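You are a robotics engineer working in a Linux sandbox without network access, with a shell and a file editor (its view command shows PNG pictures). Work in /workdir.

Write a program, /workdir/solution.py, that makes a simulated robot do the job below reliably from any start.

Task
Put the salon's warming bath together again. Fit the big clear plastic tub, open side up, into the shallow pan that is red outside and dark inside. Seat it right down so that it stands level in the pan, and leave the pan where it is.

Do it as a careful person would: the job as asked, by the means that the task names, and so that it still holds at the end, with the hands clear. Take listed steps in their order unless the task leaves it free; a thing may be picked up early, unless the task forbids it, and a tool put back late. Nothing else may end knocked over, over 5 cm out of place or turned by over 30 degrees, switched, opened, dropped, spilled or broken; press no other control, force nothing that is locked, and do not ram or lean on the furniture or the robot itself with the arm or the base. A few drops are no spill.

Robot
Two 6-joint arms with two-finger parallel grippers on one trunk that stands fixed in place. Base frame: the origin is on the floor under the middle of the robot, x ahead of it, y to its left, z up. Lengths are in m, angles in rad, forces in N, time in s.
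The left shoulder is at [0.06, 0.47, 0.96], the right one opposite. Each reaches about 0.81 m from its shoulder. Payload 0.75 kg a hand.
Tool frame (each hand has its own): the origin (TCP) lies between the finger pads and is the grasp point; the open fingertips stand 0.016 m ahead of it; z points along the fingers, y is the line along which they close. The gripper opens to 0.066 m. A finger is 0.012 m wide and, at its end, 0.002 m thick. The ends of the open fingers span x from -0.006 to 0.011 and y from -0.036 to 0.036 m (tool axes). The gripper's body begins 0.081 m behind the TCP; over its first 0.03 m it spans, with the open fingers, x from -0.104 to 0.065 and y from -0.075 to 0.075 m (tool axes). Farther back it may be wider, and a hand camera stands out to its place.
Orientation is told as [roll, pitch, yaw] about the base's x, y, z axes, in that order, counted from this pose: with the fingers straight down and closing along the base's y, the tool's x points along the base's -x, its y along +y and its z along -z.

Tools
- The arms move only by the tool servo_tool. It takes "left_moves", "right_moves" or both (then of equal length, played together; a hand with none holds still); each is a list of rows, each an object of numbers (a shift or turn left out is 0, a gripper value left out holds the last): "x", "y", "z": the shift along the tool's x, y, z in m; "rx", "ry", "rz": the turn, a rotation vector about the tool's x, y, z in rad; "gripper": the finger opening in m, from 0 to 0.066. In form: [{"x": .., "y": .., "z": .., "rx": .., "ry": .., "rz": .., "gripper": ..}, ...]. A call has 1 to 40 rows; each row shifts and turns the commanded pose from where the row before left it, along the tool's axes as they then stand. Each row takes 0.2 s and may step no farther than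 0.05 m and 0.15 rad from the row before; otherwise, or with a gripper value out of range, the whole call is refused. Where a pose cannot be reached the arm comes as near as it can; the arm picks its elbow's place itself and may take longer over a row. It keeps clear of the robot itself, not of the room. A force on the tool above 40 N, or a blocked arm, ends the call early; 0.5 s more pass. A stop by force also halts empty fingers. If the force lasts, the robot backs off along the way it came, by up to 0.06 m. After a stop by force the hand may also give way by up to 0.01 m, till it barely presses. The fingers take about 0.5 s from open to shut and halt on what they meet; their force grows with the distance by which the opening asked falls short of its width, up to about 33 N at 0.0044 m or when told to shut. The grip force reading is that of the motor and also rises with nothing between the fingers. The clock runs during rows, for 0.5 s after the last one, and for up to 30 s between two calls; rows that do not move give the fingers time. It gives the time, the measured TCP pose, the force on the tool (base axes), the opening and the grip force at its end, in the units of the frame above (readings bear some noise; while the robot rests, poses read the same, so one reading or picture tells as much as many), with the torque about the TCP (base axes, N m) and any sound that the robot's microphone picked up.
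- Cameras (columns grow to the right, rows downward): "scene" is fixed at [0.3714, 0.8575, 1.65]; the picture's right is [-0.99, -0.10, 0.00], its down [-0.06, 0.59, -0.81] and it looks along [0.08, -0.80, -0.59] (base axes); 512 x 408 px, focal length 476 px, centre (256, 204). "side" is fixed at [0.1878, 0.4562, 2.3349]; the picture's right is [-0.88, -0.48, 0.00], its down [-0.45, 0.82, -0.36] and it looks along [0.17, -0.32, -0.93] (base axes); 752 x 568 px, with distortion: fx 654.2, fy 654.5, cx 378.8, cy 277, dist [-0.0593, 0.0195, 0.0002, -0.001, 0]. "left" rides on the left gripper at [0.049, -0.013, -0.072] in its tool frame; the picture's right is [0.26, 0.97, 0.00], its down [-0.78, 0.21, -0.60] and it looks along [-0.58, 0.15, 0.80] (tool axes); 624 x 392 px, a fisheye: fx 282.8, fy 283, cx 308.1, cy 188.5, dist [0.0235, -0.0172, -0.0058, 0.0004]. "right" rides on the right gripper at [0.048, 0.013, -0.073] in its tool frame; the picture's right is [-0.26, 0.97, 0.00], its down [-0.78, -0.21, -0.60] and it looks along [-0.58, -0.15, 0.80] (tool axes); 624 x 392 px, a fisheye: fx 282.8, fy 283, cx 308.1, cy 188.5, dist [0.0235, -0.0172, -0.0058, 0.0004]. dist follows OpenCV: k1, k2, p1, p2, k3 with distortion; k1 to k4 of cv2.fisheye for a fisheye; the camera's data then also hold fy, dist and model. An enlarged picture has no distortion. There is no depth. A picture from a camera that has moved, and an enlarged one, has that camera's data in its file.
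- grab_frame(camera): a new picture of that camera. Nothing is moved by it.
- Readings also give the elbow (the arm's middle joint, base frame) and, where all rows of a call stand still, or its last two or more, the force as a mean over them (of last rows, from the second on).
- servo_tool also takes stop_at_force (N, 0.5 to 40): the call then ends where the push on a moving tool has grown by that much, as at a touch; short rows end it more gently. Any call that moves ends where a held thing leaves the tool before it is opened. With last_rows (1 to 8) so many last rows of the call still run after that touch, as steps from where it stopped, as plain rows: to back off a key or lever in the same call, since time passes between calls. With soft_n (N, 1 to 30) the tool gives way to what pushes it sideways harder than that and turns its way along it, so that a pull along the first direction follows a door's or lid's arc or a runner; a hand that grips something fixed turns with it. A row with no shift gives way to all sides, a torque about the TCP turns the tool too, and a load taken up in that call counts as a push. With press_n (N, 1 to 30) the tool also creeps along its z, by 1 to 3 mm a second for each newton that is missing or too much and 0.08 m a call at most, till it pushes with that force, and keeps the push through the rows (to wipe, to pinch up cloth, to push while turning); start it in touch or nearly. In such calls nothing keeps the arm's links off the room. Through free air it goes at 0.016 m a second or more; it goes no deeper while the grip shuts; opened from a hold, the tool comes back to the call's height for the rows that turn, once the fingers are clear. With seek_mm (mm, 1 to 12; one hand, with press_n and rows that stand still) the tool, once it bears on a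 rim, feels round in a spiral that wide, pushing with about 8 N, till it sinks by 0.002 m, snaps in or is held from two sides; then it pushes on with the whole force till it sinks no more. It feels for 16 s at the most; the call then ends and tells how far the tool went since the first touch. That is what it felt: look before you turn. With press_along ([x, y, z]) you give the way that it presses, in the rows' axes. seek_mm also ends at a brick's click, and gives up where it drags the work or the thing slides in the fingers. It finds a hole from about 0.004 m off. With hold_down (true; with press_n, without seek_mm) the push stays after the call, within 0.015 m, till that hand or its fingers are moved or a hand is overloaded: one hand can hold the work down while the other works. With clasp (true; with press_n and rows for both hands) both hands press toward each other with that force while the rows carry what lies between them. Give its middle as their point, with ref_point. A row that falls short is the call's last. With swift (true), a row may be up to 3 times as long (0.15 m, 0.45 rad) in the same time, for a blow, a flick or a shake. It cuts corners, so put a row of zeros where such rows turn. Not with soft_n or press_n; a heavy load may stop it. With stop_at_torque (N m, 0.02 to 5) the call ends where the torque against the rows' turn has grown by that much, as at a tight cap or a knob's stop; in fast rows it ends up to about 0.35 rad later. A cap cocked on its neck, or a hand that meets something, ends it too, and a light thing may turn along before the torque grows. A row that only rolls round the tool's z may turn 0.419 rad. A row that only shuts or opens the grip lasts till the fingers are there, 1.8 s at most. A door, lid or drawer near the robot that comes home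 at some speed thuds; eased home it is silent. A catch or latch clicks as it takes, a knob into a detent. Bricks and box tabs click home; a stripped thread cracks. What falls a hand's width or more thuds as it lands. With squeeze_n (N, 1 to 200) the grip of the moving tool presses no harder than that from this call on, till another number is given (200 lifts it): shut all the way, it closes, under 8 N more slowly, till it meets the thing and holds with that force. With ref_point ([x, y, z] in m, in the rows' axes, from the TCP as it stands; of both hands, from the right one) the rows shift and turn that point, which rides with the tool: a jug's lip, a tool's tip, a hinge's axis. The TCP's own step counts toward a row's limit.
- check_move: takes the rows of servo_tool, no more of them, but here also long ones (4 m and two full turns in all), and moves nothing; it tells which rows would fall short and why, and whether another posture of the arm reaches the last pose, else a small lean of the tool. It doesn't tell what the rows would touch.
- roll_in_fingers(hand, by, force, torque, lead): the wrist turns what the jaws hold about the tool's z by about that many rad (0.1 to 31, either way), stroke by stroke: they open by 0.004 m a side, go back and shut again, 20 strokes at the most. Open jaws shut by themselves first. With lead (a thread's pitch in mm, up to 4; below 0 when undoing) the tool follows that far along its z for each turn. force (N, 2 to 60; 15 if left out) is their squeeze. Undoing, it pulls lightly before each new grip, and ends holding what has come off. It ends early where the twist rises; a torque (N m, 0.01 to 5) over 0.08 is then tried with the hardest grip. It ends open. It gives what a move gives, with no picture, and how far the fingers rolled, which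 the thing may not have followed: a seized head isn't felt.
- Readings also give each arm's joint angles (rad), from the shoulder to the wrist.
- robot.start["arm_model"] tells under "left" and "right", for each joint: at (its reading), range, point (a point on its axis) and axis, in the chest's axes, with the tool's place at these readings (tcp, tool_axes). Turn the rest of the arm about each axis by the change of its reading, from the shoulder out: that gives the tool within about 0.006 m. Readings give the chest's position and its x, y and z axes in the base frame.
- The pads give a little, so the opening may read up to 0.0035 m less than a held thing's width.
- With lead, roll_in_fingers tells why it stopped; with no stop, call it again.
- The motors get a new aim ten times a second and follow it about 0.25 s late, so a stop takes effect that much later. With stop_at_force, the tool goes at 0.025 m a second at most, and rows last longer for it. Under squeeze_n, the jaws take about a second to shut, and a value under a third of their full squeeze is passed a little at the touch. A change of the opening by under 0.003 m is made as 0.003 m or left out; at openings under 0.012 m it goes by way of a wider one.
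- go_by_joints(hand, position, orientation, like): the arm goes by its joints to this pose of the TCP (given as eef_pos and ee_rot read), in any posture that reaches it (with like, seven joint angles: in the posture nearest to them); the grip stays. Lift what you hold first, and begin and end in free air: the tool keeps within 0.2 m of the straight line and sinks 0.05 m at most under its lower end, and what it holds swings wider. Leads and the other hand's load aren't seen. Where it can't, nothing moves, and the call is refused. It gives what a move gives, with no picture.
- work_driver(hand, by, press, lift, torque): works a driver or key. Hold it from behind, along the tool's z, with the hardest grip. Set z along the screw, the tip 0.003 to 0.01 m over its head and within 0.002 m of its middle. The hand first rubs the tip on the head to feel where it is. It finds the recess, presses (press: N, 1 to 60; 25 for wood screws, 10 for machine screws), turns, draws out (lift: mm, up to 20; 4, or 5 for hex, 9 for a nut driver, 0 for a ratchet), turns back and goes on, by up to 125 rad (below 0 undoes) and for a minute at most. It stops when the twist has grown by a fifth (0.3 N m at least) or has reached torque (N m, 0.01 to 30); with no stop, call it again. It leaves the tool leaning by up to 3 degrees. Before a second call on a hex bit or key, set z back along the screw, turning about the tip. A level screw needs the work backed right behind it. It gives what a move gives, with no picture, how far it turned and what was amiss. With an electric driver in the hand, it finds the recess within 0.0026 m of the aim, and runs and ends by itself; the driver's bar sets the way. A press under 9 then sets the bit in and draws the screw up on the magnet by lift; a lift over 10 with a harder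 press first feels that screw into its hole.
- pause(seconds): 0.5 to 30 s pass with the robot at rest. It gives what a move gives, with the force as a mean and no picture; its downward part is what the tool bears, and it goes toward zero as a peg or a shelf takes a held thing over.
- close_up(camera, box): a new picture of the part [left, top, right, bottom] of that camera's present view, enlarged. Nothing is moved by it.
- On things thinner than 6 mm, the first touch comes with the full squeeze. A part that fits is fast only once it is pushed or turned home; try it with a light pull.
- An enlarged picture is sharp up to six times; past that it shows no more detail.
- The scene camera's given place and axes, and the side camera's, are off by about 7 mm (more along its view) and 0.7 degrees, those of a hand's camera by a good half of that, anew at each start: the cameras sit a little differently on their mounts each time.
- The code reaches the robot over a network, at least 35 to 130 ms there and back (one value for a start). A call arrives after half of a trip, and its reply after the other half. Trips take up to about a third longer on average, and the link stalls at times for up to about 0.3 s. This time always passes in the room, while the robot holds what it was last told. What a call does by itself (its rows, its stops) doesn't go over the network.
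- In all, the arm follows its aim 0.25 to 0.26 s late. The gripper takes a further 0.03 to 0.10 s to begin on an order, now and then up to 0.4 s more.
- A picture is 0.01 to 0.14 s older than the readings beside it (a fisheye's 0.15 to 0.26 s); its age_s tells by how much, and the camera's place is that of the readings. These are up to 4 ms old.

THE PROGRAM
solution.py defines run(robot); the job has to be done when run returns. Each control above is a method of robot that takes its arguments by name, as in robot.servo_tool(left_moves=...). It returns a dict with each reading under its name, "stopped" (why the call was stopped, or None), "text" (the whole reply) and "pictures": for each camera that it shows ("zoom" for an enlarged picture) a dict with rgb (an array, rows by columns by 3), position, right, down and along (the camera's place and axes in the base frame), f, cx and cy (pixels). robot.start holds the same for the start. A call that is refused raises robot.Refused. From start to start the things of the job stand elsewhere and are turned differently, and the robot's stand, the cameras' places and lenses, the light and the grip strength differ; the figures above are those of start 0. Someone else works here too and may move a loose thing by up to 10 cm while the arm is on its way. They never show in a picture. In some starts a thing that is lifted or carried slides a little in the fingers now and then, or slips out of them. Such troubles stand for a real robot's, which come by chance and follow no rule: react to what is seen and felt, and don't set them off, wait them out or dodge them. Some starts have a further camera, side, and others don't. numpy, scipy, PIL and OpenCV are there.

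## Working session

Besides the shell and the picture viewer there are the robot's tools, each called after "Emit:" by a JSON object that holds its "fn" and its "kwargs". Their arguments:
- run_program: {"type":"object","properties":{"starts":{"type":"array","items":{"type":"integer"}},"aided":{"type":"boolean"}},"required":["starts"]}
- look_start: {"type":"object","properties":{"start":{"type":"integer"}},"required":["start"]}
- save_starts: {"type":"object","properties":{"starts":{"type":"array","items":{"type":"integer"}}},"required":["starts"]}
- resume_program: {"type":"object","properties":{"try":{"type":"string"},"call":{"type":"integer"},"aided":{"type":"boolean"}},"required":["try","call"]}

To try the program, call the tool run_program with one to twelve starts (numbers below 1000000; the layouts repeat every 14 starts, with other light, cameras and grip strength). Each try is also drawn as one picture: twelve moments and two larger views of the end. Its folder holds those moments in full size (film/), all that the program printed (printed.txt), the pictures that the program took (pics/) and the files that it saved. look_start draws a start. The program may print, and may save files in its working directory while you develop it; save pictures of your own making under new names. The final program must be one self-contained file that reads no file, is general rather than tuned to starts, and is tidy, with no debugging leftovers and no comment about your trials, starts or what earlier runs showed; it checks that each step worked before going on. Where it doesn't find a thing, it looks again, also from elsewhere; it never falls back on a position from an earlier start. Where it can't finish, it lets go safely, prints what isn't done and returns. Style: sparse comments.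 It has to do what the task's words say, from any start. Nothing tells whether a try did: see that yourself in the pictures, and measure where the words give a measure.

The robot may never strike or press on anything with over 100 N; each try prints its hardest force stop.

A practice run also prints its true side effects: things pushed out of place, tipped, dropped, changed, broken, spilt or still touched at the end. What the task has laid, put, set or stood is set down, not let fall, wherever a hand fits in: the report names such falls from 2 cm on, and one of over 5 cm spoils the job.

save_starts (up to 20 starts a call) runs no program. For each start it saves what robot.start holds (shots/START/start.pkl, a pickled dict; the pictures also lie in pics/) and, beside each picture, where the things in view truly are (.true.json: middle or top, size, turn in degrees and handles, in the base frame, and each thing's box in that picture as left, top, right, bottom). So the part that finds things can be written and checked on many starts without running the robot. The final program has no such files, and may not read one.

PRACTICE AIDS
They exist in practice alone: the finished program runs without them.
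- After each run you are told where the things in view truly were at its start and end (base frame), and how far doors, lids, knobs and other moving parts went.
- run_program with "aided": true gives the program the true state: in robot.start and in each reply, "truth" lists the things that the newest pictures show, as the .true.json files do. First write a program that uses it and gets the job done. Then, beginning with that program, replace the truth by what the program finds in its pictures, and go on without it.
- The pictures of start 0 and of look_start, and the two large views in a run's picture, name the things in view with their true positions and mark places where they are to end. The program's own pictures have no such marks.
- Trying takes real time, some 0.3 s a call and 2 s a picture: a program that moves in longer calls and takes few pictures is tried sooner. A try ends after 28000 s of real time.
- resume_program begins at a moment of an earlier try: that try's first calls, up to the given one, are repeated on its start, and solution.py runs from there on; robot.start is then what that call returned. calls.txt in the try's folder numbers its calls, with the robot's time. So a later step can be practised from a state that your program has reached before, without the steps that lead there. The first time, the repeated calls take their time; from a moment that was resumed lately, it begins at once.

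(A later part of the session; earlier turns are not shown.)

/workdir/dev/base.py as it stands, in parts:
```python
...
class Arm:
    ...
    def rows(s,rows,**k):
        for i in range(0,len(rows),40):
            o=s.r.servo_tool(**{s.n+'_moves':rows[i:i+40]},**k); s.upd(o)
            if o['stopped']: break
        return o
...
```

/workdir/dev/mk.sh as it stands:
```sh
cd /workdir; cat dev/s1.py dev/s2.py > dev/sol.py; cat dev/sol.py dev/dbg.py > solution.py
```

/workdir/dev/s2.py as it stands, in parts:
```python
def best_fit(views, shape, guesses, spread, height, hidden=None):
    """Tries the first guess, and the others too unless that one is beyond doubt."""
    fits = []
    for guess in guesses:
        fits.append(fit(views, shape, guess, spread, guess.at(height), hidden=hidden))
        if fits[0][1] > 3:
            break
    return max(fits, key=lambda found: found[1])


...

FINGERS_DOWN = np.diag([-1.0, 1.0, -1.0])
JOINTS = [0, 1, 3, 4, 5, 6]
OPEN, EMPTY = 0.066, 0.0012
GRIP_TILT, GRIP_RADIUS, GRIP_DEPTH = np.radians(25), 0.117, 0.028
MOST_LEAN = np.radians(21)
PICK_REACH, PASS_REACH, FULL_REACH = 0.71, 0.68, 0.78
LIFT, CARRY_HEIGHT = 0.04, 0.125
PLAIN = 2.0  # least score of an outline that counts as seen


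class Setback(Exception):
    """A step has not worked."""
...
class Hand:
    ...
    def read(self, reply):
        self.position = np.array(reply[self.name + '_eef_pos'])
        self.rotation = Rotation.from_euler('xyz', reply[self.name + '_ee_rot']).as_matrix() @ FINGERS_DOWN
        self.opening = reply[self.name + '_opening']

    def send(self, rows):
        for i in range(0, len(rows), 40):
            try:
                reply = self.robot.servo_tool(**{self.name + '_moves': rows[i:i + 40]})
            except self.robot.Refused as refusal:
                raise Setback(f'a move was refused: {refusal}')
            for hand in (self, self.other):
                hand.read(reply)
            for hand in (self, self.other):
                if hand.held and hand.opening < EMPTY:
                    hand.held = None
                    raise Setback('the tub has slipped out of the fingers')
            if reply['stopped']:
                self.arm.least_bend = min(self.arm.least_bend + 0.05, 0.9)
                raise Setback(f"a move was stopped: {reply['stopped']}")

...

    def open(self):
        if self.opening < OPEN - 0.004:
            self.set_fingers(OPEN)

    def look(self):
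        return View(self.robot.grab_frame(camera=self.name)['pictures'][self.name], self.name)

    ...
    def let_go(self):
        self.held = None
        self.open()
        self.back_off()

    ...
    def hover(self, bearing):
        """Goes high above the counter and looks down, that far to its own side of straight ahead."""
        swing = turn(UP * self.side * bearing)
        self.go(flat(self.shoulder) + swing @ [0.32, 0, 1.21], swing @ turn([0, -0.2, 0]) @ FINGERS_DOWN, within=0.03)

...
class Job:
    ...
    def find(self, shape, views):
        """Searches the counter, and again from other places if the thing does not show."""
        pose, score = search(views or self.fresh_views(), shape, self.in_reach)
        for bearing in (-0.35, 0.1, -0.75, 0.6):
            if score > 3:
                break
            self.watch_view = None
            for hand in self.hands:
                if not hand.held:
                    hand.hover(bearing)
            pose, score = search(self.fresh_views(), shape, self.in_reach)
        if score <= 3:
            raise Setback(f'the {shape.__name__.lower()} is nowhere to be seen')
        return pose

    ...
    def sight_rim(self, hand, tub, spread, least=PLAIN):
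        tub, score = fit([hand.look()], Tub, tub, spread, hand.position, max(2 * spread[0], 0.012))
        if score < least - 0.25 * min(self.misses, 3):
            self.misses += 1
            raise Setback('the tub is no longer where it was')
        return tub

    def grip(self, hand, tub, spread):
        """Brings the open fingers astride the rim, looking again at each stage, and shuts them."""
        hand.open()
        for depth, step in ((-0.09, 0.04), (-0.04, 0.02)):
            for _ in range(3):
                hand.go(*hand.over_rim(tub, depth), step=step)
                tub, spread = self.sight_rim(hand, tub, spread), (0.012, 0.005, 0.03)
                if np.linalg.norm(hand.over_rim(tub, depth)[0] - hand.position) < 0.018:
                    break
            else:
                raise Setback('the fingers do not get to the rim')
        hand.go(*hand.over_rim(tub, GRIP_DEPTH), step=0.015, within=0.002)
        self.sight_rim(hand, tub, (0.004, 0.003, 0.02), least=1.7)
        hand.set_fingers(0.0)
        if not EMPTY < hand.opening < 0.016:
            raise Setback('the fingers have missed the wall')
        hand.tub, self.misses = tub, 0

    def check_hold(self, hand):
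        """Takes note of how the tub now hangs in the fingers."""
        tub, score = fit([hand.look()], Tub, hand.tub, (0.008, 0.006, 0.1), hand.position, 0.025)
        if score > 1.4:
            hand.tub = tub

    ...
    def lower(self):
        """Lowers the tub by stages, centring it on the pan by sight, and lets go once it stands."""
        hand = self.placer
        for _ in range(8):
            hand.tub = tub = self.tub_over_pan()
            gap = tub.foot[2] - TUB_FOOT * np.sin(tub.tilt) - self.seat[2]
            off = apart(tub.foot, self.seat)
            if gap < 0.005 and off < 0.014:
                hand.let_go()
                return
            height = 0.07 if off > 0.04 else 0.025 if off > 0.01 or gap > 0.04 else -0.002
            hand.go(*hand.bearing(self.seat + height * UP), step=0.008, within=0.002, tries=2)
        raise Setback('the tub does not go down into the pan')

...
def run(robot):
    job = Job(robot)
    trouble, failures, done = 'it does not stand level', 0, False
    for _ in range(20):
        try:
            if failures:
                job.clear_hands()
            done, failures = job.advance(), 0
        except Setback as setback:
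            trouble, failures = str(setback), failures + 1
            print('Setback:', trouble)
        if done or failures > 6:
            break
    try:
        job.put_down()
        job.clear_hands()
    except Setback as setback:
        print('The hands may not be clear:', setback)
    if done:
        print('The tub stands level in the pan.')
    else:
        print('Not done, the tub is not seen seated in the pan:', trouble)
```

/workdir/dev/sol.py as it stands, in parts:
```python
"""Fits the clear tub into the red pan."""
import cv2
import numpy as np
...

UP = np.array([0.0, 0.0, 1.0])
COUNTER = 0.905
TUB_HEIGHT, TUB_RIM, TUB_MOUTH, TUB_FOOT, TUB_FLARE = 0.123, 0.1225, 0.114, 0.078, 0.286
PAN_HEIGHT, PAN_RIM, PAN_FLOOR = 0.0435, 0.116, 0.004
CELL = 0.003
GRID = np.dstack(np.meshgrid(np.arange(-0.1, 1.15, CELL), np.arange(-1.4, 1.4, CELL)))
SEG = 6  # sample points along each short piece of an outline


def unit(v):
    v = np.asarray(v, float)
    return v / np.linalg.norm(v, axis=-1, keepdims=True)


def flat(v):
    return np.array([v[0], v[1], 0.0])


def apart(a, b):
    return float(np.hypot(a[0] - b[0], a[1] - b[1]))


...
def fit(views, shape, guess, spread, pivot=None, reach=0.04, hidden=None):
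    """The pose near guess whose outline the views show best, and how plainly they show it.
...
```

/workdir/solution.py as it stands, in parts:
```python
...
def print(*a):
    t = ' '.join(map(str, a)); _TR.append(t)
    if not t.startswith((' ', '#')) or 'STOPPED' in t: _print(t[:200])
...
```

```bash
cd /workdir; for s in 103 110; do grep -A200 "INJECTED" runs/011_start$s/trace.txt | grep -v "best Pan" | grep -v "go left" | cut -c1-150; echo; done; grep -h "best Tub" runs/01[01]*/trace.txt | grep -c .
```

```text
INJECTED lean
#61 let_go right 
      go right [ 0.567 -0.316  1.146] err [-1. -1.  2.] [ 0. -0. -0.] tilt 25 open 0.0661 F [23.5, 7.1, 12.2] el 0.82
   #68 best Tub scene+side+left+right 6.7 at [ 702. -233.  992.] d [-18. -28.  21.] axis [ 8.2 15.4] TRUE [ 707. -241.  990.] tilt 19 foot 0.876
#68 pick  
      go right [ 0.555 -0.251  1.153] err [-1.  2. -0.] [0. 0. 0.] tilt 32 open 0.0661 F [-12.9, -6.8, -8.8] el 0.822
   #72 fit Tub right 2.7 at [ 709. -227.  990.] d [ 7.  6. -1.] axis [ 6.2 12.9] TRUE [ 707. -241.  990.] tilt 19 foot 0.876
      go right [ 0.587 -0.251  1.105] err [ 1. -2.  0.] [-0. -0.  0.] tilt 30 open 0.0661 F [-11.7, -5.9, -4.2] el 0.841
   #74 fit Tub right 2.5 at [ 712. -226.  979.] d [  2.   1. -12.] axis [ 7.9 11.4] TRUE [ 707. -241.  990.] tilt 19 foot 0.876
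      go right [ 0.625 -0.25   1.036] err [ 1.  0. -3.] [0. 0. 0.] tilt 27 open 0.0661 F [7.6, 2.9, 3.9] el 0.817
   #78 fit Tub right 1.3 at [ 709. -226.  980.] d [-3. -1.  1.] axis [ 7.7 13.2] TRUE [ 707. -241.  990.] tilt 19 foot 0.876
Setback: the tub is no longer where it was
      go right [ 0.575 -0.253  1.13 ] err [  4.  -1. -16.] [-1.  1. -0.] tilt 26 open 0.0661 F [-0.3, -0.5, -8.4] el 0.714
      go right [ 0.38 -0.47  1.21] err [-5. -3.  7.] [ 1. -2.  1.] tilt 13 open 0.0661 F [11.2, 0.8, 8.3] el 1.232
   #87 best Tub scene+side+left 6.3 at [ 702. -231.  992.] d [-18. -28.  22.] axis [ 9.3 15.4] TRUE [ 707. -241.  990.] tilt 19 foot 0.876
#87 pick  
      go right [ 0.556 -0.25   1.155] err [-1.  2. -1.] [0. 0. 0.] tilt 32 open 0.0661 F [-19.9, -9.7, -11.6] el 0.836
   #90 fit Tub right 2.9 at [ 710. -226.  990.] d [ 7.  5. -2.] axis [ 6.3 12.1] TRUE [ 707. -241.  990.] tilt 19 foot 0.876
      go right [ 0.588 -0.251  1.105] err [1. 1. 1.] [-0. -0.  0.] tilt 29 open 0.0661 F [-22.5, -10.6, -12.0] el 0.796
   #92 fit Tub right 2.7 at [ 712. -224.  980.] d [  2.   2. -10.] axis [ 7.8 10.6] TRUE [ 707. -241.  990.] tilt 19 foot 0.876
      go right [ 0.625 -0.249  1.037] err [ 1. -1.  1.] [ 0.  0. -0.] tilt 27 open 0.0661 F [-23.2, -9.5, -8.9] el 0.777
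   #94 fit Tub right 1.4 at [ 709. -227.  977.] d [-3. -3. -3.] axis [ 7.  10.6] TRUE [ 707. -241.  990.] tilt 19 foot 0.876
Setback: the tub is no longer where it was
      go right [ 0.576 -0.255  1.136] err [ 0.  1. -2.] [-0. -0.  0.] tilt 27 open 0.0661 F [6.6, 1.7, -5.0] el 0.637
      go right [ 0.38 -0.47  1.21] err [-4. -4.  8.] [ 1. -2.  0.] tilt 13 open 0.0661 F [13.1, 0.0, 12.1] el 1.222
   #104 best Tub scene+side+left 6.3 at [ 702. -232.  991.] d [-18. -29.  21.] axis [ 9.  15.8] TRUE [ 707. -241.  990.] tilt 19 foot 0.876
#104 pick  
      go right [ 0.554 -0.25   1.154] err [-1.  1.  1.] [-0. -0.  0.] tilt 33 open 0.0661 F [-14.4, -8.6, -7.9] el 0.859
   #107 fit Tub right 2.5 at [ 708. -226.  994.] d [7. 6. 3.] axis [ 7.5 14.4] TRUE [ 707. -241.  990.] tilt 19 foot 0.876
      go right [ 0.587 -0.247  1.111] err [1. 1. 1.] [ 0. -0.  0.] tilt 32 open 0.0661 F [-22.4, -11.1, -13.4] el 0.831
   #110 fit Tub right 2.2 at [ 709. -227.  992.] d [ 1. -1. -2.] axis [ 7.4 13.8] TRUE [ 707. -241.  990.] tilt 19 foot 0.876
      go right [ 0.622 -0.249  1.05 ] err [-1. -1. -1.] [ 0.  0. -0.] tilt 29 open 0.0661 F [-23.4, -10.7, -8.5] el 0.794
   #112 fit Tub right 2.1 at [ 707. -231.  993.] d [-2. -3.  1.] axis [ 6.8 13. ] TRUE [ 707. -241.  990.] tilt 19 foot 0.876
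      go right [ 0.621 -0.27   1.091] err [-1. -1.  1.] [-0. -0. -0.] tilt 32 open 0.0066 F [7.1, 3.0, -4.4] el 0.843
   #116 fit Tub right 1.5 at [ 711. -243. 1066.] d [-13.  -8.  -3.] axis [-1.2 -1.3] TRUE [ 721. -234. 1032.] tilt 5 foot 0.955
#116 carry  
      go right [ 0.622 -0.269  1.065] err [-0. -2.  5.] [ 0. -1.  0.] tilt 31 open 0.0066 F [3.7, 0.0, -4.8] el 0.913
#117 lower  
   #121 best Tub scene+side+left 6.4 at [ 717. -228. 1008.] d [  5.  15. -34.] axis [ 5.  -1.1] TRUE [ 722. -235. 1008.] tilt 5 foot 0.931
      go right [ 0.622 -0.25   1.049] err [ 0.  1. -0.] [-0. -0.  0.] tilt 36 open 0.0066 F [25.4, 10.0, 5.8] el 1.068
   #127 best Tub scene+side+left 6.3 at [ 721. -202.  997.] d [1. 1. 1.] axis [-0.1  0.1] TRUE [ 726. -209.  995.] tilt 1 foot 0.931
      go right [ 0.622 -0.251  1.021] err [-0.  1.  3.] [ 0. -0.  0.] tilt 36 open 0.0066 F [20.7, 10.1, 4.0] el 1.173
   #133 best Tub scene+side+left 5.5 at [ 720. -203.  973.] d [-1. -0.  0.] axis [-1.4 -0.4] TRUE [ 725. -209.  971.] tilt 1 foot 0.908
#133 let_go right 
      go right [ 0.559 -0.27   1.112] err [ 2. -4. -1.] [ 0. -0. -0.] tilt 37 open 0.0655 F [19.2, 7.2, 4.8] el 1.257
   #139 best Tub scene+side+left+right 6.3 at [ 720. -202.  970.] d [ 0.  1. -1.] axis [-0.6  1. ] TRUE [ 726. -210.  970.] tilt 0 foot 0.909
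      go right [ 0.38 -0.47  1.21] err [-4. -1.  1.] [1. 0. 0.] tilt 11 open 0.0655 F [1.8, 1.5, -8.1] el 1.236
The tub stands level in the pan.

INJECTED lean
#56 let_go right 
      go right [ 0.546 -0.316  1.135] err [  1.  -0. -11.] [-0.  2. -0.] tilt 19 open 0.0655 F [-2.5, 0.0, -11.4] el 0.895
   #61 best Tub scene+left 3.4 at [ 681. -271.  993.] d [-40.  -8.  22.] axis [20.2  3.6] TRUE [ 683. -268.  991.] tilt 21 foot 0.877
#61 pick  
      go right [ 0.559 -0.319  1.171] err [1. 0. 5.] [ 0. -1.  0.] tilt 29 open 0.0655 F [-5.8, -2.1, -10.0] el 0.815
   #65 fit Tub right 2.2 at [ 685. -261.  981.] d [  4.  10. -12.] axis [23.3  3.7] TRUE [ 683. -268.  991.] tilt 21 foot 0.877
      go right [ 0.593 -0.301  1.121] err [ 0.  1. -0.] [-0.  0.  0.] tilt 27 open 0.0655 F [-19.6, -6.6, -8.9] el 0.805
   #68 fit Tub right 2.0 at [ 691. -263.  983.] d [ 7. -2.  1.] axis [23.2  3.4] TRUE [ 683. -268.  991.] tilt 21 foot 0.877
Setback: the tub is no longer where it was
      go right [ 0.38 -0.47  1.21] err [ 6.  0. -5.] [1. 0. 1.] tilt 11 open 0.0655 F [13.7, 0.6, 8.5] el 1.232
   #75 best Tub scene+left+right 3.2 at [ 681. -272.  989.] d [-39.  -8.  18.] axis [18.8  4.2] TRUE [ 683. -268.  991.] tilt 21 foot 0.877
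#75 pick  
      go right [ 0.558 -0.317  1.166] err [1. 1. 1.] [-0. -0. -0.] tilt 28 open 0.0655 F [-24.0, -7.0, -17.6] el 0.822
   #78 fit Tub right 2.2 at [ 686. -258.  980.] d [ 5. 14. -8.] axis [22.6  3.5] TRUE [ 683. -268.  991.] tilt 21 foot 0.877
      go right [ 0.593 -0.299  1.118] err [ 0.  1. -1.] [0. 0. 0.] tilt 27 open 0.0655 F [-7.4, -1.2, -0.9] el 0.798
   #80 fit Tub right 2.3 at [ 679. -260.  985.] d [-7. -3.  5.] axis [20.1  2.4] TRUE [ 683. -268.  991.] tilt 21 foot 0.877
      go right [ 0.606 -0.29   1.057] err [ 1. -1. -0.] [ 0.  0. -0.] tilt 21 open 0.0655 F [-21.9, -7.7, -10.2] el 0.792
   #83 fit Tub right 1.3 at [ 677. -263.  988.] d [-2. -3.  2.] axis [20.5  1.9] TRUE [ 683. -268.  991.] tilt 21 foot 0.877
Setback: the tub is no longer where it was
      go right [ 0.573 -0.311  1.159] err [-1.  3.  1.] [ 0. -0.  0.] tilt 21 open 0.0655 F [-9.0, -1.6, -4.0] el 0.239
      go right [ 0.38 -0.47  1.21] err [ 7. -0. -6.] [0. 0. 0.] tilt 11 open 0.0655 F [15.0, 0.6, 11.2] el 1.234
   #91 best Tub scene+left+right 3.1 at [ 681. -272.  993.] d [-40.  -8.  22.] axis [20.   3.2] TRUE [ 683. -268.  991.] tilt 21 foot 0.877
#91 pick  
      go right [ 0.559 -0.32   1.17 ] err [-1.  1.  0.] [ 0. -0.  0.] tilt 29 open 0.0655 F [-22.8, -6.5, -14.6] el 0.848
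   #94 fit Tub right 2.3 at [ 685. -259.  982.] d [  5.  13. -11.] axis [22.7  3.2] TRUE [ 683. -268.  991.] tilt 21 foot 0.877
      go right [ 0.592 -0.301  1.12 ] err [-1.  1.  0.] [-0.  0.  0.] tilt 27 open 0.0655 F [-21.4, -6.0, -10.6] el 0.792
   #96 fit Tub right 2.0 at [ 692. -258.  982.] d [7. 0. 1.] axis [23.  3.] TRUE [ 683. -268.  991.] tilt 21 foot 0.877
      go right [ 0.627 -0.286  1.06 ] err [ 0. -0.  1.] [-0. -0.  0.] tilt 27 open 0.0655 F [-16.2, -4.9, -4.7] el 0.785
   #98 fit Tub right 1.3 at [ 696. -263.  984.] d [ 4. -5.  2.] axis [22.2  2.7] TRUE [ 709. -259.  978.] tilt 6 foot 0.899
      go right [ 0.619 -0.28   1.103] err [ 0.  1. -2.] [-0.  0. -0.] tilt 32 open 0.0047 F [29.0, 10.9, 11.5] el 0.817
   #102 fit Tub right 0.9 at [ 723. -249. 1072.] d [ 1. -4. -5.] axis [-4.7 -3.4] TRUE [ 697. -262.  996.] tilt 28 foot 0.878
#102 carry  
      go right [ 0.624 -0.278  1.071] err [ 1.  0. -2.] [ 0.  0. -0.] tilt 28 open 0.0077 F [-26.2, -8.3, -9.9] el 0.785
#104 lower  
   #107 best Tub scene+left 4.0 at [ 721. -256.  983.] d [ -5. -13. -56.] axis [11.3  7.3] TRUE [ 723. -253.  985.] tilt 14 foot 0.895
#107 let_go right 
      go right [ 0.577 -0.294  1.167] err [ 1. -0.  0.] [-0.  0.  0.] tilt 28 open 0.066 F [-4.3, -1.4, -12.0] el 0.574
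   #113 best Tub scene+left 4.2 at [ 708. -263.  968.] d [-12.   1.  -3.] axis [-1.2  1. ] TRUE [ 709. -258.  970.] tilt 0 foot 0.909
      go right [ 0.38 -0.47  1.21] err [-3. -3.  5.] [ 1. -2.  0.] tilt 13 open 0.066 F [10.3, -1.3, 7.9] el 1.239
The tub stands level in the pan.

100
```

```bash
cd /workdir; python - <<'E'
def sub(path, pairs):
    s=open(path).read()
    for a,b in pairs:
        assert s.count(a)==1,a
        s=s.replace(a,b)
    open(path,'w').write(s)
sub('dev/s2.py',[
('''FINGERS_DOWN = np.diag([-1.0, 1.0, -1.0])
JOINTS = [0, 1, 3, 4, 5, 6]
OPEN, EMPTY = 0.066, 0.0012
GRIP_TILT, GRIP_RADIUS, GRIP_DEPTH = np.radians(25), 0.117, 0.028
MOST_LEAN = np.radians(21)
PICK_REACH, PASS_REACH, FULL_REACH = 0.71, 0.68, 0.78
LIFT, CARRY_HEIGHT = 0.04, 0.125
PLAIN = 2.0  # least score of an outline that counts as seen


''',''),
('''            try:
                reply = self.robot.servo_tool(**{self.name + '_moves': rows[i:i + 40]})
            except self.robot.Refused as refusal:
                raise Setback(f'a move was refused: {refusal}')
''','''            reply = self.robot.servo_tool(**{self.name + '_moves': rows[i:i + 40]})
'''),
('''        except Setback as setback:
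            trouble, failures''','''        except (Setback, robot.Refused) as setback:
            trouble, failures'''),
('''    except Setback as setback:
        print('The hands''','''    except (Setback, robot.Refused) as setback:
        print('The hands'''),
('''        tub, score = fit([hand.look()], Tub, tub, spread, hand.position, max(2 * spread[0], 0.012))
        if score < least - 0.25 * min(self.misses, 3):
''','''        """The tub as the hand sees it. A fainter outline will do against the pan, or when it is missed again."""
        tub, score = fit([hand.look()], Tub, tub, spread, hand.position, max(2 * spread[0], 0.012))
        if score < least - 0.25 * min(self.misses + 2 * self.at_pan, 3):
'''),
('''        for _ in range(8):
            hand.tub = tub''','''        for stage in range(8):
            hand.tub = tub'''),
('''            if gap < 0.005 and off < 0.014:
''','''            if gap < 0.005 and off < 0.014 and tub.tilt < 0.1 + 0.03 * stage:
'''),
('''            if fits[0][1] > 3:''','''            if fits[0][1] > CERTAIN:''') if False else ('''        if fits[0][1] > 3:''','''        if fits[0][1] > CERTAIN:'''),
('''            if score > 3:
''','''            if score > CERTAIN:
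'''),
('''        if score <= 3:
''','''        if score <= CERTAIN:
'''),
('''        if score > 1.4:
''','''        if score > FAINT:
'''),
])
sub('dev/s1.py',[
('''"""Fits the clear tub into the red pan."""
''','''"""Seats the clear tub in the red pan, finding both by their outlines in the cameras' pictures."""
'''),
('''UP = np.array([0.0, 0.0, 1.0])
COUNTER = 0.905
TUB_HEIGHT, TUB_RIM, TUB_MOUTH, TUB_FOOT, TUB_FLARE = 0.123, 0.1225, 0.114, 0.078, 0.286
PAN_HEIGHT, PAN_RIM, PAN_FLOOR = 0.0435, 0.116, 0.004
CELL = 0.003
GRID = np.dstack(np.meshgrid(np.arange(-0.1, 1.15, CELL), np.arange(-1.4, 1.4, CELL)))
SEG = 6  # sample points along each short piece of an outline
''','''UP = np.array([0.0, 0.0, 1.0])
COUNTER, TUB_HEIGHT, PAN_HEIGHT, PAN_FLOOR = 0.905, 0.123, 0.0435, 0.004  # heights
TUB_RIM, TUB_MOUTH, TUB_FOOT, PAN_RIM = 0.1225, 0.114, 0.078, 0.116  # radii
TUB_FLARE = 0.286

CELL = 0.003
GRID = np.dstack(np.meshgrid(np.arange(-0.1, 1.15, CELL), np.arange(-1.4, 1.4, CELL)))
SEG = 6  # sample points along each short piece of an outline
FAINT, PLAIN, CERTAIN = 1.4, 2.0, 3.0  # scores for how plainly an outline shows

FINGERS_DOWN = np.diag([-1.0, 1.0, -1.0])
JOINTS = [0, 1, 3, 4, 5, 6]
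OPEN, EMPTY = 0.066, 0.0012
GRIP_TILT, MOST_LEAN = np.radians(25), np.radians(21)
GRIP_RADIUS, GRIP_DEPTH = 0.117, 0.028
PICK_REACH, PASS_REACH, FULL_REACH = 0.71, 0.68, 0.78
LIFT, CARRY_HEIGHT = 0.04, 0.125
'''),
])
E
sh dev/mk.sh; cp dev/sol.py solution.py; python -c "import solution"; awk 'length>120{print FILENAME": "FNR": "length}' solution.py; python - <<'E'
import ast,re
s=open('/workdir/solution.py').read(); t=ast.parse(s)
names=[n.name for n in ast.walk(t) if isinstance(n,(ast.FunctionDef,ast.ClassDef))]+re.findall(r'\b[A-Z_]{3,}\b',s)
print('used once:',sorted({n for n in names if len(re.findall(r'\b'+n+r'\b',s))<2}))
print('truth' in s, 'open(' in s.replace('self.open(','').replace('hand.open(','').replace('def open(',''), len(s.splitlines()))
E
sed -n '/^class Job/,$p' solution.py
```

```text
used once: ['BORDER_CONSTANT', 'INTER_LINEAR', 'MORPH_TOPHAT', 'run']
False False 773
class Job:
    """The hand nearer to the pan places the tub; the other fetches it if need be, and then watches."""

    def __init__(self, robot):
        self.robot = robot
        self.hands = left, right = Hand(robot, 'left'), Hand(robot, 'right')
        left.other, right.other = right, left
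        self.first_views = [View(picture, name) for name, picture in robot.start['pictures'].items()]
        self.fixed_views = [view for view in self.first_views if not view.on_hand]
        self.in_reach = np.any([np.linalg.norm(GRID - hand.shoulder[:2], axis=2) < 0.9 for hand in self.hands], 0)
        self.pan = self.placer = self.helper = self.watch_view = self.origin = None
        self.pan_lost, self.at_pan, self.misses = True, False, 0

    @property
    def seat(self):
        return self.pan.at(PAN_FLOOR)

    def fresh_views(self):
        names = [view.camera for view in self.fixed_views] + ['left', 'right']
        return [View(self.robot.grab_frame(camera=name)['pictures'][name], name) for name in names]

    def find(self, shape, views):
        """Searches the counter, and again from other places if the thing does not show."""
        pose, score = search(views or self.fresh_views(), shape, self.in_reach)
        for bearing in (-0.35, 0.1, -0.75, 0.6):
            if score > CERTAIN:
                break
            self.watch_view = None
            for hand in self.hands:
                if not hand.held:
                    hand.hover(bearing)
            pose, score = search(self.fresh_views(), shape, self.in_reach)
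        if score <= CERTAIN:
            raise Setback(f'the {shape.__name__.lower()} is nowhere to be seen')
        return pose

    def close_up(self, view):
        points = np.vstack([circle(0.18, -0.02), circle(0.18, 0.23)]).reshape(-1, 3) + self.pan.foot
        px = np.clip(view.pixels(points), 0, view.size)
        box = [int(value) for value in (*px.min(0), *px.max(0))]
        if min(box[2] - box[0], box[3] - box[1]) < 20:
            return None
        zoom = View(self.robot.close_up(camera=view.camera, box=box)['pictures']['zoom'], view.camera)
        zoom.eye, zoom.axes = view.eye, view.axes
        return zoom

    def see_pan(self, view):
        """The pan as this view shows it: a hand's camera may point amiss, and the pan may have been moved."""
        if view.on_hand:
            step = 0.07 * np.linalg.norm(self.pan.foot - view.eye)
            shifts, spread = [step * way @ view.axes for way in around(6)], (0.02, 0.02, 0.06)
        else:
            shifts, spread = [step * way for way in around(6) for step in (0.05, 0.09)], (0.02, 0.008, 0.012)
        guesses = [Pose(self.pan.foot + shift) for shift in (0, *shifts)]
        return best_fit([view], Pan, guesses, spread, PAN_HEIGHT)

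    def pan_views(self):
        """Fresh views of the pan, each set right by the pan's rim."""
        if self.watch_view is None:
            self.helper.watch(self.pan.at(0.07))
            self.watch_view = self.helper.look()
        views = [self.close_up(view) for view in (*self.fixed_views, self.watch_view)] + [self.placer.look()]
        fits = [(view, *self.see_pan(view)) for view in views if view]
        fits = [(view, seen) for view, seen, score in fits if score > PLAIN]
        if not fits:
            self.pan_lost = True
            raise Setback('the pan is no longer where it was')
        steady = [seen.at(PAN_HEIGHT) for view, seen in fits if not view.on_hand]
        if steady:
            self.pan = Pose(flat(np.mean(steady, 0)) + COUNTER * UP)
        for view, seen in fits:
            anchor(view, seen, self.pan)
            if view.camera == self.helper.name:
                self.watch_view.eye, self.watch_view.axes = view.eye, view.axes
        return [view for view, _ in fits]

    def tub_in_pan(self):
        """The tub as it stands in the pan or leans on its rim, if it does."""
        views = self.pan_views()
        leaning = [Pose(self.seat + 0.045 * way + 0.02 * UP, UP - 0.25 * way) for way in around(6)]
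        tub, score = best_fit(views, Tub, [Pose(self.seat), *leaning], (0.015, 0.01, 0.1), TUB_HEIGHT / 2,
                              behind(self.pan))
        return tub if score > PLAIN else None

    def tub_over_pan(self):
        views, tub = self.pan_views(), self.placer.tub
        shifted = [Pose(tub.foot + 0.04 * way, tub.axis) for way in (*around(6), -UP)]
        tub, score = best_fit(views, Tub, [tub, *shifted], (0.015, 0.012, 0.1), TUB_HEIGHT / 2, behind(self.pan))
        if score < PLAIN:
            raise Setback('the tub does not show over the pan')
        return tub

    def seated(self, tub):
        return tub.tilt < np.radians(3) and apart(tub.foot, self.seat) < 0.02 and tub.foot[2] - self.seat[2] < 0.007

    def sight_rim(self, hand, tub, spread, least=PLAIN):
        """The tub as the hand sees it. A fainter outline will do against the pan, or when it is missed again."""
        tub, score = fit([hand.look()], Tub, tub, spread, hand.position, max(2 * spread[0], 0.012))
        if score < least - 0.25 * min(self.misses + 2 * self.at_pan, 3):
            self.misses += 1
            raise Setback('the tub is no longer where it was')
        return tub

    def grip(self, hand, tub, spread):
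        """Brings the open fingers astride the rim, looking again at each stage, and shuts them."""
        hand.open()
        for depth, step in ((-0.09, 0.04), (-0.04, 0.02)):
            for _ in range(3):
                hand.go(*hand.over_rim(tub, depth), step=step)
                tub, spread = self.sight_rim(hand, tub, spread), (0.012, 0.005, 0.03)
                if np.linalg.norm(hand.over_rim(tub, depth)[0] - hand.position) < 0.018:
                    break
            else:
                raise Setback('the fingers do not get to the rim')
        hand.go(*hand.over_rim(tub, GRIP_DEPTH), step=0.015, within=0.002)
        self.sight_rim(hand, tub, (0.004, 0.003, 0.02), least=1.7)
        hand.set_fingers(0.0)
        if not EMPTY < hand.opening < 0.016:
            raise Setback('the fingers have missed the wall')
        hand.tub, self.misses = tub, 0

    def check_hold(self, hand):
        """Takes note of how the tub now hangs in the fingers."""
        tub, score = fit([hand.look()], Tub, hand.tub, (0.008, 0.006, 0.1), hand.position, 0.025)
        if score > FAINT:
            hand.tub = tub

    def pick(self, tub):
        near = self.at_pan or apart(tub.foot, self.placer.shoulder) < PICK_REACH
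        hand = self.placer if near else self.helper
        if apart(tub.foot, hand.shoulder) > FULL_REACH and not self.at_pan:
            raise Setback('the tub is out of reach')
        if self.origin is None or apart(tub.foot, self.origin) > 0.03:
            self.misses = 0
        self.origin = tub.foot
        if hand is self.helper:
            self.watch_view = None
        self.grip(hand, tub, (0.025, 0.008, 0.06))
        if self.at_pan:
            hand.held = hand.squared()
        hand.go(*hand.bearing(hand.tub.foot + LIFT * UP), step=0.01, within=0.006)
        self.check_hold(hand)

    def hand_over(self):
        helper, placer = self.helper, self.placer
        spot = flat(placer.shoulder) + PASS_REACH * unit(flat(self.origin - placer.shoulder))
        helper.go(*helper.bearing(spot + (COUNTER + LIFT) * UP), step=0.02, within=0.005)
        self.check_hold(helper)
        self.grip(placer, helper.tub, (0.025, 0.015, 0.08))
        helper.let_go()
        helper.hover(0.0)
        self.check_hold(placer)

    def carry(self):
        """Lifts the tub clear of the pan's handle and brings it over the pan, a little short of the middle."""
        hand, start = self.placer, self.placer.tub.foot
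        end = self.seat - 0.02 * unit(flat(self.seat - hand.shoulder))
        if apart(start, self.seat) < 0.06:
            hand.go(*hand.bearing(flat(start) + (COUNTER + 0.07) * UP), step=0.015, within=0.008)
            return
        path = np.linspace(start, end, 2 + int(apart(start, end) / 0.12))
        path[:, 2] = COUNTER + CARRY_HEIGHT
        for point in path[1:-1]:
            point -= max(apart(point, hand.shoulder) - 0.65, 0) * unit(flat(point - hand.shoulder))
        hand.go(*hand.bearing(path[0]), step=0.015, within=0.008)
        self.at_pan = True
        hand.follow([hand.bearing(point) for point in path[1:]], step=0.03)
        hand.go(*hand.bearing(path[-1] - 0.025 * UP), step=0.015, within=0.006)

    def lower(self):
        """Lowers the tub by stages, centring it on the pan by sight, and lets go once it stands."""
        hand = self.placer
        for stage in range(8):
            hand.tub = tub = self.tub_over_pan()
            gap = tub.foot[2] - TUB_FOOT * np.sin(tub.tilt) - self.seat[2]
            off = apart(tub.foot, self.seat)
            if gap < 0.005 and off < 0.014 and tub.tilt < 0.1 + 0.03 * stage:
                hand.let_go()
                return
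            height = 0.07 if off > 0.04 else 0.025 if off > 0.01 or gap > 0.04 else -0.002
            hand.go(*hand.bearing(self.seat + height * UP), step=0.008, within=0.002, tries=2)
        raise Setback('the tub does not go down into the pan')

    def advance(self):
        """Does the next step; true once the tub is seen to stand in the pan."""
        views, self.first_views = self.first_views, None
        if self.pan_lost:
            self.pan, self.pan_lost = self.find(Pan, views), False
        if self.placer is None:
            self.placer, self.helper = sorted(self.hands, key=lambda hand: apart(hand.shoulder, self.pan.foot))
        if self.placer.held:
            self.carry()
            self.lower()
        elif self.helper.held:
            self.hand_over()
        else:
            tub = self.tub_in_pan() if self.at_pan else None
            if tub and self.seated(tub):
                return True
            tub = tub or self.find(Tub, views)
            self.at_pan = apart(tub.foot, self.seat) < 0.1
            self.pick(tub)
        return False

    def clear_hands(self):
        self.watch_view = None
        for hand in self.hands:
            if not hand.held:
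                hand.withdraw()

    def put_down(self):
        """Sets a tub that is still held down in the pan, or else where it was picked up."""
        if self.placer and self.placer.held:
            self.carry()
        for hand in self.hands:
            if hand.held:
                place = self.seat if hand is self.placer else self.origin
                hand.go(*hand.bearing(place + LIFT * UP), step=0.015)
                hand.go(*hand.bearing(place), step=0.008, tries=2)
                hand.let_go()


def run(robot):
    job = Job(robot)
    trouble, failures, done = 'it does not stand level', 0, False
    for _ in range(20):
        try:
            if failures:
                job.clear_hands()
            done, failures = job.advance(), 0
        except (Setback, robot.Refused) as setback:
            trouble, failures = str(setback), failures + 1
            print('Setback:', trouble)
        if done or failures > 6:
            break
    try:
        job.put_down()
        job.clear_hands()
    except (Setback, robot.Refused) as setback:
        print('The hands may not be clear:', setback)
    if done:
        print('The tub stands level in the pan.')
    else:
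        print('Not done, the tub is not seen seated in the pan:', trouble)
```

```bash
cd /workdir; python - <<'E'
s=open('dev/s2.py').read()
a='''        if hand is self.helper:
            self.watch_view = None
        self.grip('''
b='''        crowded = apart(hand.other.position, tub.foot) < 0.25
        if crowded or hand is self.helper:
            self.watch_view = None
        if crowded:
            hand.other.hover(0.0)
        self.grip('''
assert s.count(a)==1
open('dev/s2.py','w').write(s.replace(a,b))
E
sh dev/mk.sh; cp dev/sol.py solution.py; python -c "import solution"; md5sum solution.py
```

```text
cbfbe7add0fbffc1823b763d987295fd  solution.py
```

Emit:
{"fn": "run_program", "kwargs": {"starts": [2100,2101,2102,2103,2104,2105,2106,2107,2108,2109,2110,2111]}}

```text
start 2100: the program ran to its end; ended at 87 s after 62 calls; force stops 0; side effects: none; picture: runs/012_start2100/film.png
truly, at the start (base frame, m): clear plastic tub middle [0.381, 0.288, 0.966], turned -1.0 degrees; red pan top [0.725, -0.21, 0.909], turned -92.0 degrees
truly, at the end (base frame, m): clear plastic tub middle [0.732, -0.212, 0.97], turned -69.0 degrees; red pan top [0.725, -0.21, 0.909], turned -92.0 degrees; black tint brush middle [0.569, 0.525, 0.908], turned -86.0 degrees; blonde wig middle [0.673, 0.249, 1.031], turned -105.0 degrees; pink tint bowl middle [0.694, 0.477, 0.936], turned 110.0 degrees
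truly, parts that move: top perm drawer slides from 0 (shut) to 352 (open) mm: 0 at the start, 0 to 0 on the way, 0 at the end; foil drawer slides from 0 (shut) to 352 (open) mm: 0 at the start, 0 to 0 on the way, 0 at the end; sea kelp wash flip cap turns from 0 (shut) to 130 (open) degrees: -0 at the start, -0 to -0 on the way, -0 at the end; white cabinet drawer slides from 0 (shut) to 240 (open) mm: 0 at the start, 0 to 0 on the way, 0 at the end
The tub stands level in the pan.

start 2101: the program ran to its end; ended at 57 s after 42 calls; force stops 0; side effects: none; picture: runs/012_start2101/film.png
truly, at the start (base frame, m): clear plastic tub middle [0.43, -0.171, 0.966], turned 43.0 degrees; red pan top [0.347, -0.68, 0.909], turned 160.0 degrees; scalp brush middle [0.516, -0.544, 0.934], turned -135.0 degrees; blonde wig middle [0.688, -0.335, 1.031], turned -150.0 degrees; red pan middle [0.274, -0.654, 0.944], turned 160.0 degrees
truly, at the end (base frame, m): clear plastic tub middle [0.351, -0.682, 0.97], turned -30.0 degrees; red pan top [0.347, -0.68, 0.909], turned 160.0 degrees; scalp brush middle [0.516, -0.544, 0.934], turned -135.0 degrees; red pan middle [0.274, -0.654, 0.944], turned 160.0 degrees; blonde wig middle [0.688, -0.335, 1.031], turned -150.0 degrees; sea kelp wash flip cap middle [0.492, -0.857, 1.117], turned to -0.0 degrees (shut 0.0, open 130.0)
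truly, parts that move: top perm drawer slides from 0 (shut) to 352 (open) mm: 0 at the start, 0 to 0 on the way, 0 at the end; sea kelp wash flip cap turns from 0 (shut) to 130 (open) degrees: -0 at the start, -0 to -0 on the way, -0 at the end; white cabinet drawer slides from 0 (shut) to 240 (open) mm: 0 at the start, 0 to 0 on the way, 0 at the end
The tub stands level in the pan.

start 2102: the program ran to its end; ended at 87 s after 59 calls; force stops 0; side effects: none; picture: runs/012_start2102/film.png
truly, at the start (base frame, m): clear plastic tub middle [0.381, 0.283, 0.966], turned -115.0 degrees; red pan top [0.689, -0.18, 0.909], turned 172.0 degrees; blonde wig middle [0.673, 0.299, 1.031], turned -105.0 degrees
truly, at the end (base frame, m): clear plastic tub middle [0.692, -0.179, 0.97], turned 179.0 degrees; red pan top [0.689, -0.18, 0.909], turned 172.0 degrees; black tint brush middle [0.569, 0.575, 0.908], turned -86.0 degrees; blonde wig middle [0.673, 0.299, 1.031], turned -105.0 degrees; pink tint bowl middle [0.694, 0.527, 0.936], turned 110.0 degrees
truly, parts that move: top perm drawer slides from 0 (shut) to 352 (open) mm: 0 at the start, 0 to 0 on the way, 0 at the end; sea kelp wash flip cap turns from 0 (shut) to 130 (open) degrees: -0 at the start, -0 to -0 on the way, -0 at the end; white cabinet drawer slides from 0 (shut) to 240 (open) mm: 0 at the start, 0 to 0 on the way, 0 at the end
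The tub stands level in the pan.

start 2103: the program ran to its end; ended at 84 s after 60 calls; force stops 0; side effects: none; picture: runs/012_start2103/film.png
truly, at the start (base frame, m): clear plastic tub middle [0.424, 0.296, 0.966], turned 2.0 degrees; red pan top [0.744, -0.213, 0.909], turned 171.0 degrees; blonde wig middle [0.723, 0.299, 1.031], turned -105.0 degrees
truly, at the end (base frame, m): clear plastic tub middle [0.745, -0.213, 0.97], turned -63.0 degrees; red pan top [0.744, -0.213, 0.909], turned 171.0 degrees; black tint brush middle [0.619, 0.575, 0.908], turned -86.0 degrees; blonde wig middle [0.723, 0.299, 1.031], turned -105.0 degrees
truly, parts that move: top perm drawer slides from 0 (shut) to 352 (open) mm: 0 at the start, 0 to 0 on the way, 0 at the end; sea kelp wash flip cap turns from 0 (shut) to 130 (open) degrees: -0 at the start, -0 to -0 on the way, -0 at the end; white cabinet drawer slides from 0 (shut) to 240 (open) mm: 0 at the start, 0 to 0 on the way, 0 at the end
The tub stands level in the pan.

start 2104: the simulator could not run this start; take another

start 2105: the program ran to its end; ended at 78 s after 56 calls; force stops 0; side effects: none; picture: runs/012_start2105/film.png
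truly, at the start (base frame, m): clear plastic tub middle [0.392, 0.251, 0.966], turned 162.0 degrees; red pan top [0.725, -0.21, 0.909], turned -92.0 degrees; blonde wig middle [0.673, 0.249, 1.031], turned -105.0 degrees
truly, at the end (base frame, m): clear plastic tub middle [0.727, -0.209, 0.97], turned 100.0 degrees; red pan top [0.725, -0.21, 0.909], turned -92.0 degrees; black tint brush middle [0.569, 0.525, 0.908], turned -86.0 degrees; blonde wig middle [0.673, 0.249, 1.031], turned -105.0 degrees; pink tint bowl middle [0.694, 0.477, 0.936], turned 110.0 degrees
truly, parts that move: top perm drawer slides from 0 (shut) to 352 (open) mm: 0 at the start, 0 to 0 on the way, 0 at the end; sea kelp wash flip cap turns from 0 (shut) to 130 (open) degrees: -0 at the start, -0 to -0 on the way, -0 at the end; white cabinet drawer slides from 0 (shut) to 240 (open) mm: 0 at the start, 0 to 0 on the way, 0 at the end
The tub stands level in the pan.

start 2106: the program ran to its end; ended at 85 s after 61 calls; force stops 0; side effects: none; picture: runs/012_start2106/film.png
truly, at the start (base frame, m): clear plastic tub middle [0.349, 0.2, 0.966], turned 179.0 degrees; red pan top [0.725, -0.16, 0.909], turned -92.0 degrees
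truly, at the end (base frame, m): clear plastic tub middle [0.724, -0.162, 0.97], turned 129.0 degrees; red pan top [0.725, -0.16, 0.909], turned -92.0 degrees; black tint brush middle [0.569, 0.575, 0.908], turned -86.0 degrees; blonde wig middle [0.673, 0.299, 1.031], turned -105.0 degrees; pink tint bowl middle [0.694, 0.527, 0.936], turned 110.0 degrees
truly, parts that move: top perm drawer slides from 0 (shut) to 352 (open) mm: 0 at the start, 0 to 0 on the way, 0 at the end; sea kelp wash flip cap turns from 0 (shut) to 130 (open) degrees: -0 at the start, -0 to -0 on the way, -0 at the end; white cabinet drawer slides from 0 (shut) to 240 (open) mm: 0 at the start, 0 to 0 on the way, 0 at the end
The tub stands level in the pan.

start 2107: the program ran to its end; ended at 105 s after 73 calls; force stops 0; side effects: none; picture: runs/012_start2107/film.png
truly, at the start (base frame, m): clear plastic tub middle [0.37, 0.327, 0.966], turned -101.0 degrees; red pan top [0.725, -0.16, 0.909], turned -92.0 degrees; blonde wig middle [0.673, 0.299, 1.031], turned -105.0 degrees
truly, at the end (base frame, m): clear plastic tub middle [0.727, -0.164, 0.97], turned -173.0 degrees; red pan top [0.725, -0.16, 0.909], turned -92.0 degrees; black tint brush middle [0.569, 0.575, 0.908], turned -86.0 degrees; blonde wig middle [0.673, 0.299, 1.031], turned -105.0 degrees; pink tint bowl middle [0.694, 0.527, 0.936], turned 110.0 degrees
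truly, parts that move: top perm drawer slides from 0 (shut) to 352 (open) mm: 0 at the start, 0 to 0 on the way, 0 at the end; foil drawer slides from 0 (shut) to 352 (open) mm: 0 at the start, 0 to 0 on the way, 0 at the end; sea kelp wash flip cap turns from 0 (shut) to 130 (open) degrees: -0 at the start, -0 to -0 on the way, -0 at the end; white cabinet drawer slides from 0 (shut) to 240 (open) mm: 0 at the start, 0 to 0 on the way, 0 at the end
Setback: the tub is no longer where it was
The tub stands level in the pan.

start 2108: the program ran to its end; ended at 90 s after 63 calls; force stops 0; side effects: none; picture: runs/012_start2108/film.png
truly, at the start (base frame, m): clear plastic tub middle [0.39, 0.297, 0.966], turned 160.0 degrees; red pan top [0.725, -0.16, 0.909], turned -92.0 degrees; blonde wig middle [0.673, 0.299, 1.031], turned -105.0 degrees
truly, at the end (base frame, m): clear plastic tub middle [0.727, -0.163, 0.97], turned 97.0 degrees; red pan top [0.725, -0.16, 0.909], turned -92.0 degrees; black tint brush middle [0.569, 0.575, 0.908], turned -86.0 degrees; blonde wig middle [0.673, 0.299, 1.031], turned -105.0 degrees; pink tint bowl middle [0.694, 0.527, 0.936], turned 110.0 degrees
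truly, parts that move: top perm drawer slides from 0 (shut) to 352 (open) mm: 0 at the start, 0 to 0 on the way, 0 at the end; sea kelp wash flip cap turns from 0 (shut) to 130 (open) degrees: -0 at the start, -0 to -0 on the way, -0 at the end; white cabinet drawer slides from 0 (shut) to 240 (open) mm: 0 at the start, 0 to 0 on the way, 0 at the end
The tub stands level in the pan.

start 2109: the program ran to its end; ended at 83 s after 58 calls; force stops 0; side effects: none; picture: runs/012_start2109/film.png
truly, at the start (base frame, m): clear plastic tub middle [0.37, 0.284, 0.966], turned 169.0 degrees; red pan top [0.725, -0.16, 0.909], turned -92.0 degrees; blonde wig middle [0.673, 0.299, 1.031], turned -105.0 degrees
truly, at the end (base frame, m): clear plastic tub middle [0.728, -0.16, 0.97], turned 102.0 degrees; red pan top [0.725, -0.16, 0.909], turned -92.0 degrees; black tint brush middle [0.569, 0.575, 0.908], turned -86.0 degrees; blonde wig middle [0.673, 0.299, 1.031], turned -105.0 degrees; pink tint bowl middle [0.694, 0.527, 0.936], turned 110.0 degrees
truly, parts that move: top perm drawer slides from 0 (shut) to 352 (open) mm: 0 at the start, 0 to 0 on the way, 0 at the end; sea kelp wash flip cap turns from 0 (shut) to 130 (open) degrees: -0 at the start, -0 to -0 on the way, -0 at the end; white cabinet drawer slides from 0 (shut) to 240 (open) mm: 0 at the start, 0 to 0 on the way, 0 at the end
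The tub stands level in the pan.

start 2110: the program ran to its end; ended at 88 s after 62 calls; force stops 0; side effects: none; picture: runs/012_start2110/film.png
truly, at the start (base frame, m): clear plastic tub middle [0.381, 0.288, 0.966], turned -66.0 degrees; red pan top [0.725, -0.16, 0.909], turned -92.0 degrees
truly, at the end (base frame, m): clear plastic tub middle [0.728, -0.164, 0.97], turned -130.0 degrees; red pan top [0.725, -0.16, 0.909], turned -92.0 degrees; black tint brush middle [0.569, 0.575, 0.908], turned -86.0 degrees; blonde wig middle [0.673, 0.299, 1.031], turned -105.0 degrees; pink tint bowl middle [0.694, 0.527, 0.936], turned 110.0 degrees
truly, parts that move: top perm drawer slides from 0 (shut) to 352 (open) mm: 0 at the start, 0 to 0 on the way, 0 at the end; sea kelp wash flip cap turns from 0 (shut) to 130 (open) degrees: -0 at the start, -0 to -0 on the way, -0 at the end; white cabinet drawer slides from 0 (shut) to 240 (open) mm: 0 at the start, 0 to 0 on the way, 0 at the end
The tub stands level in the pan.

start 2111: the program ran to its end; ended at 98 s after 69 calls; force stops 0; side effects: none; picture: runs/012_start2111/film.png
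truly, at the start (base frame, m): clear plastic tub middle [0.381, 0.366, 0.966], turned -78.0 degrees; red pan top [0.725, -0.16, 0.909], turned -92.0 degrees; blonde wig middle [0.673, 0.299, 1.031], turned -105.0 degrees
truly, at the end (base frame, m): clear plastic tub middle [0.729, -0.162, 0.97], turned -168.0 degrees; red pan top [0.725, -0.16, 0.909], turned -92.0 degrees; black tint brush middle [0.569, 0.575, 0.908], turned -86.0 degrees; blonde wig middle [0.673, 0.299, 1.031], turned -105.0 degrees; pink tint bowl middle [0.694, 0.527, 0.936], turned 110.0 degrees
truly, parts that move: top perm drawer slides from 0 (shut) to 352 (open) mm: 0 at the start, 0 to 0 on the way, 0 at the end; foil drawer slides from 0 (shut) to 352 (open) mm: 0 at the start, 0 to 0 on the way, 0 at the end; sea kelp wash flip cap turns from 0 (shut) to 130 (open) degrees: -0 at the start, -0 to -0 on the way, -0 at the end; white cabinet drawer slides from 0 (shut) to 240 (open) mm: 0 at the start, 0 to 0 on the way, 0 at the end
Setback: the tub is no longer where it was
The tub stands level in the pan.
```

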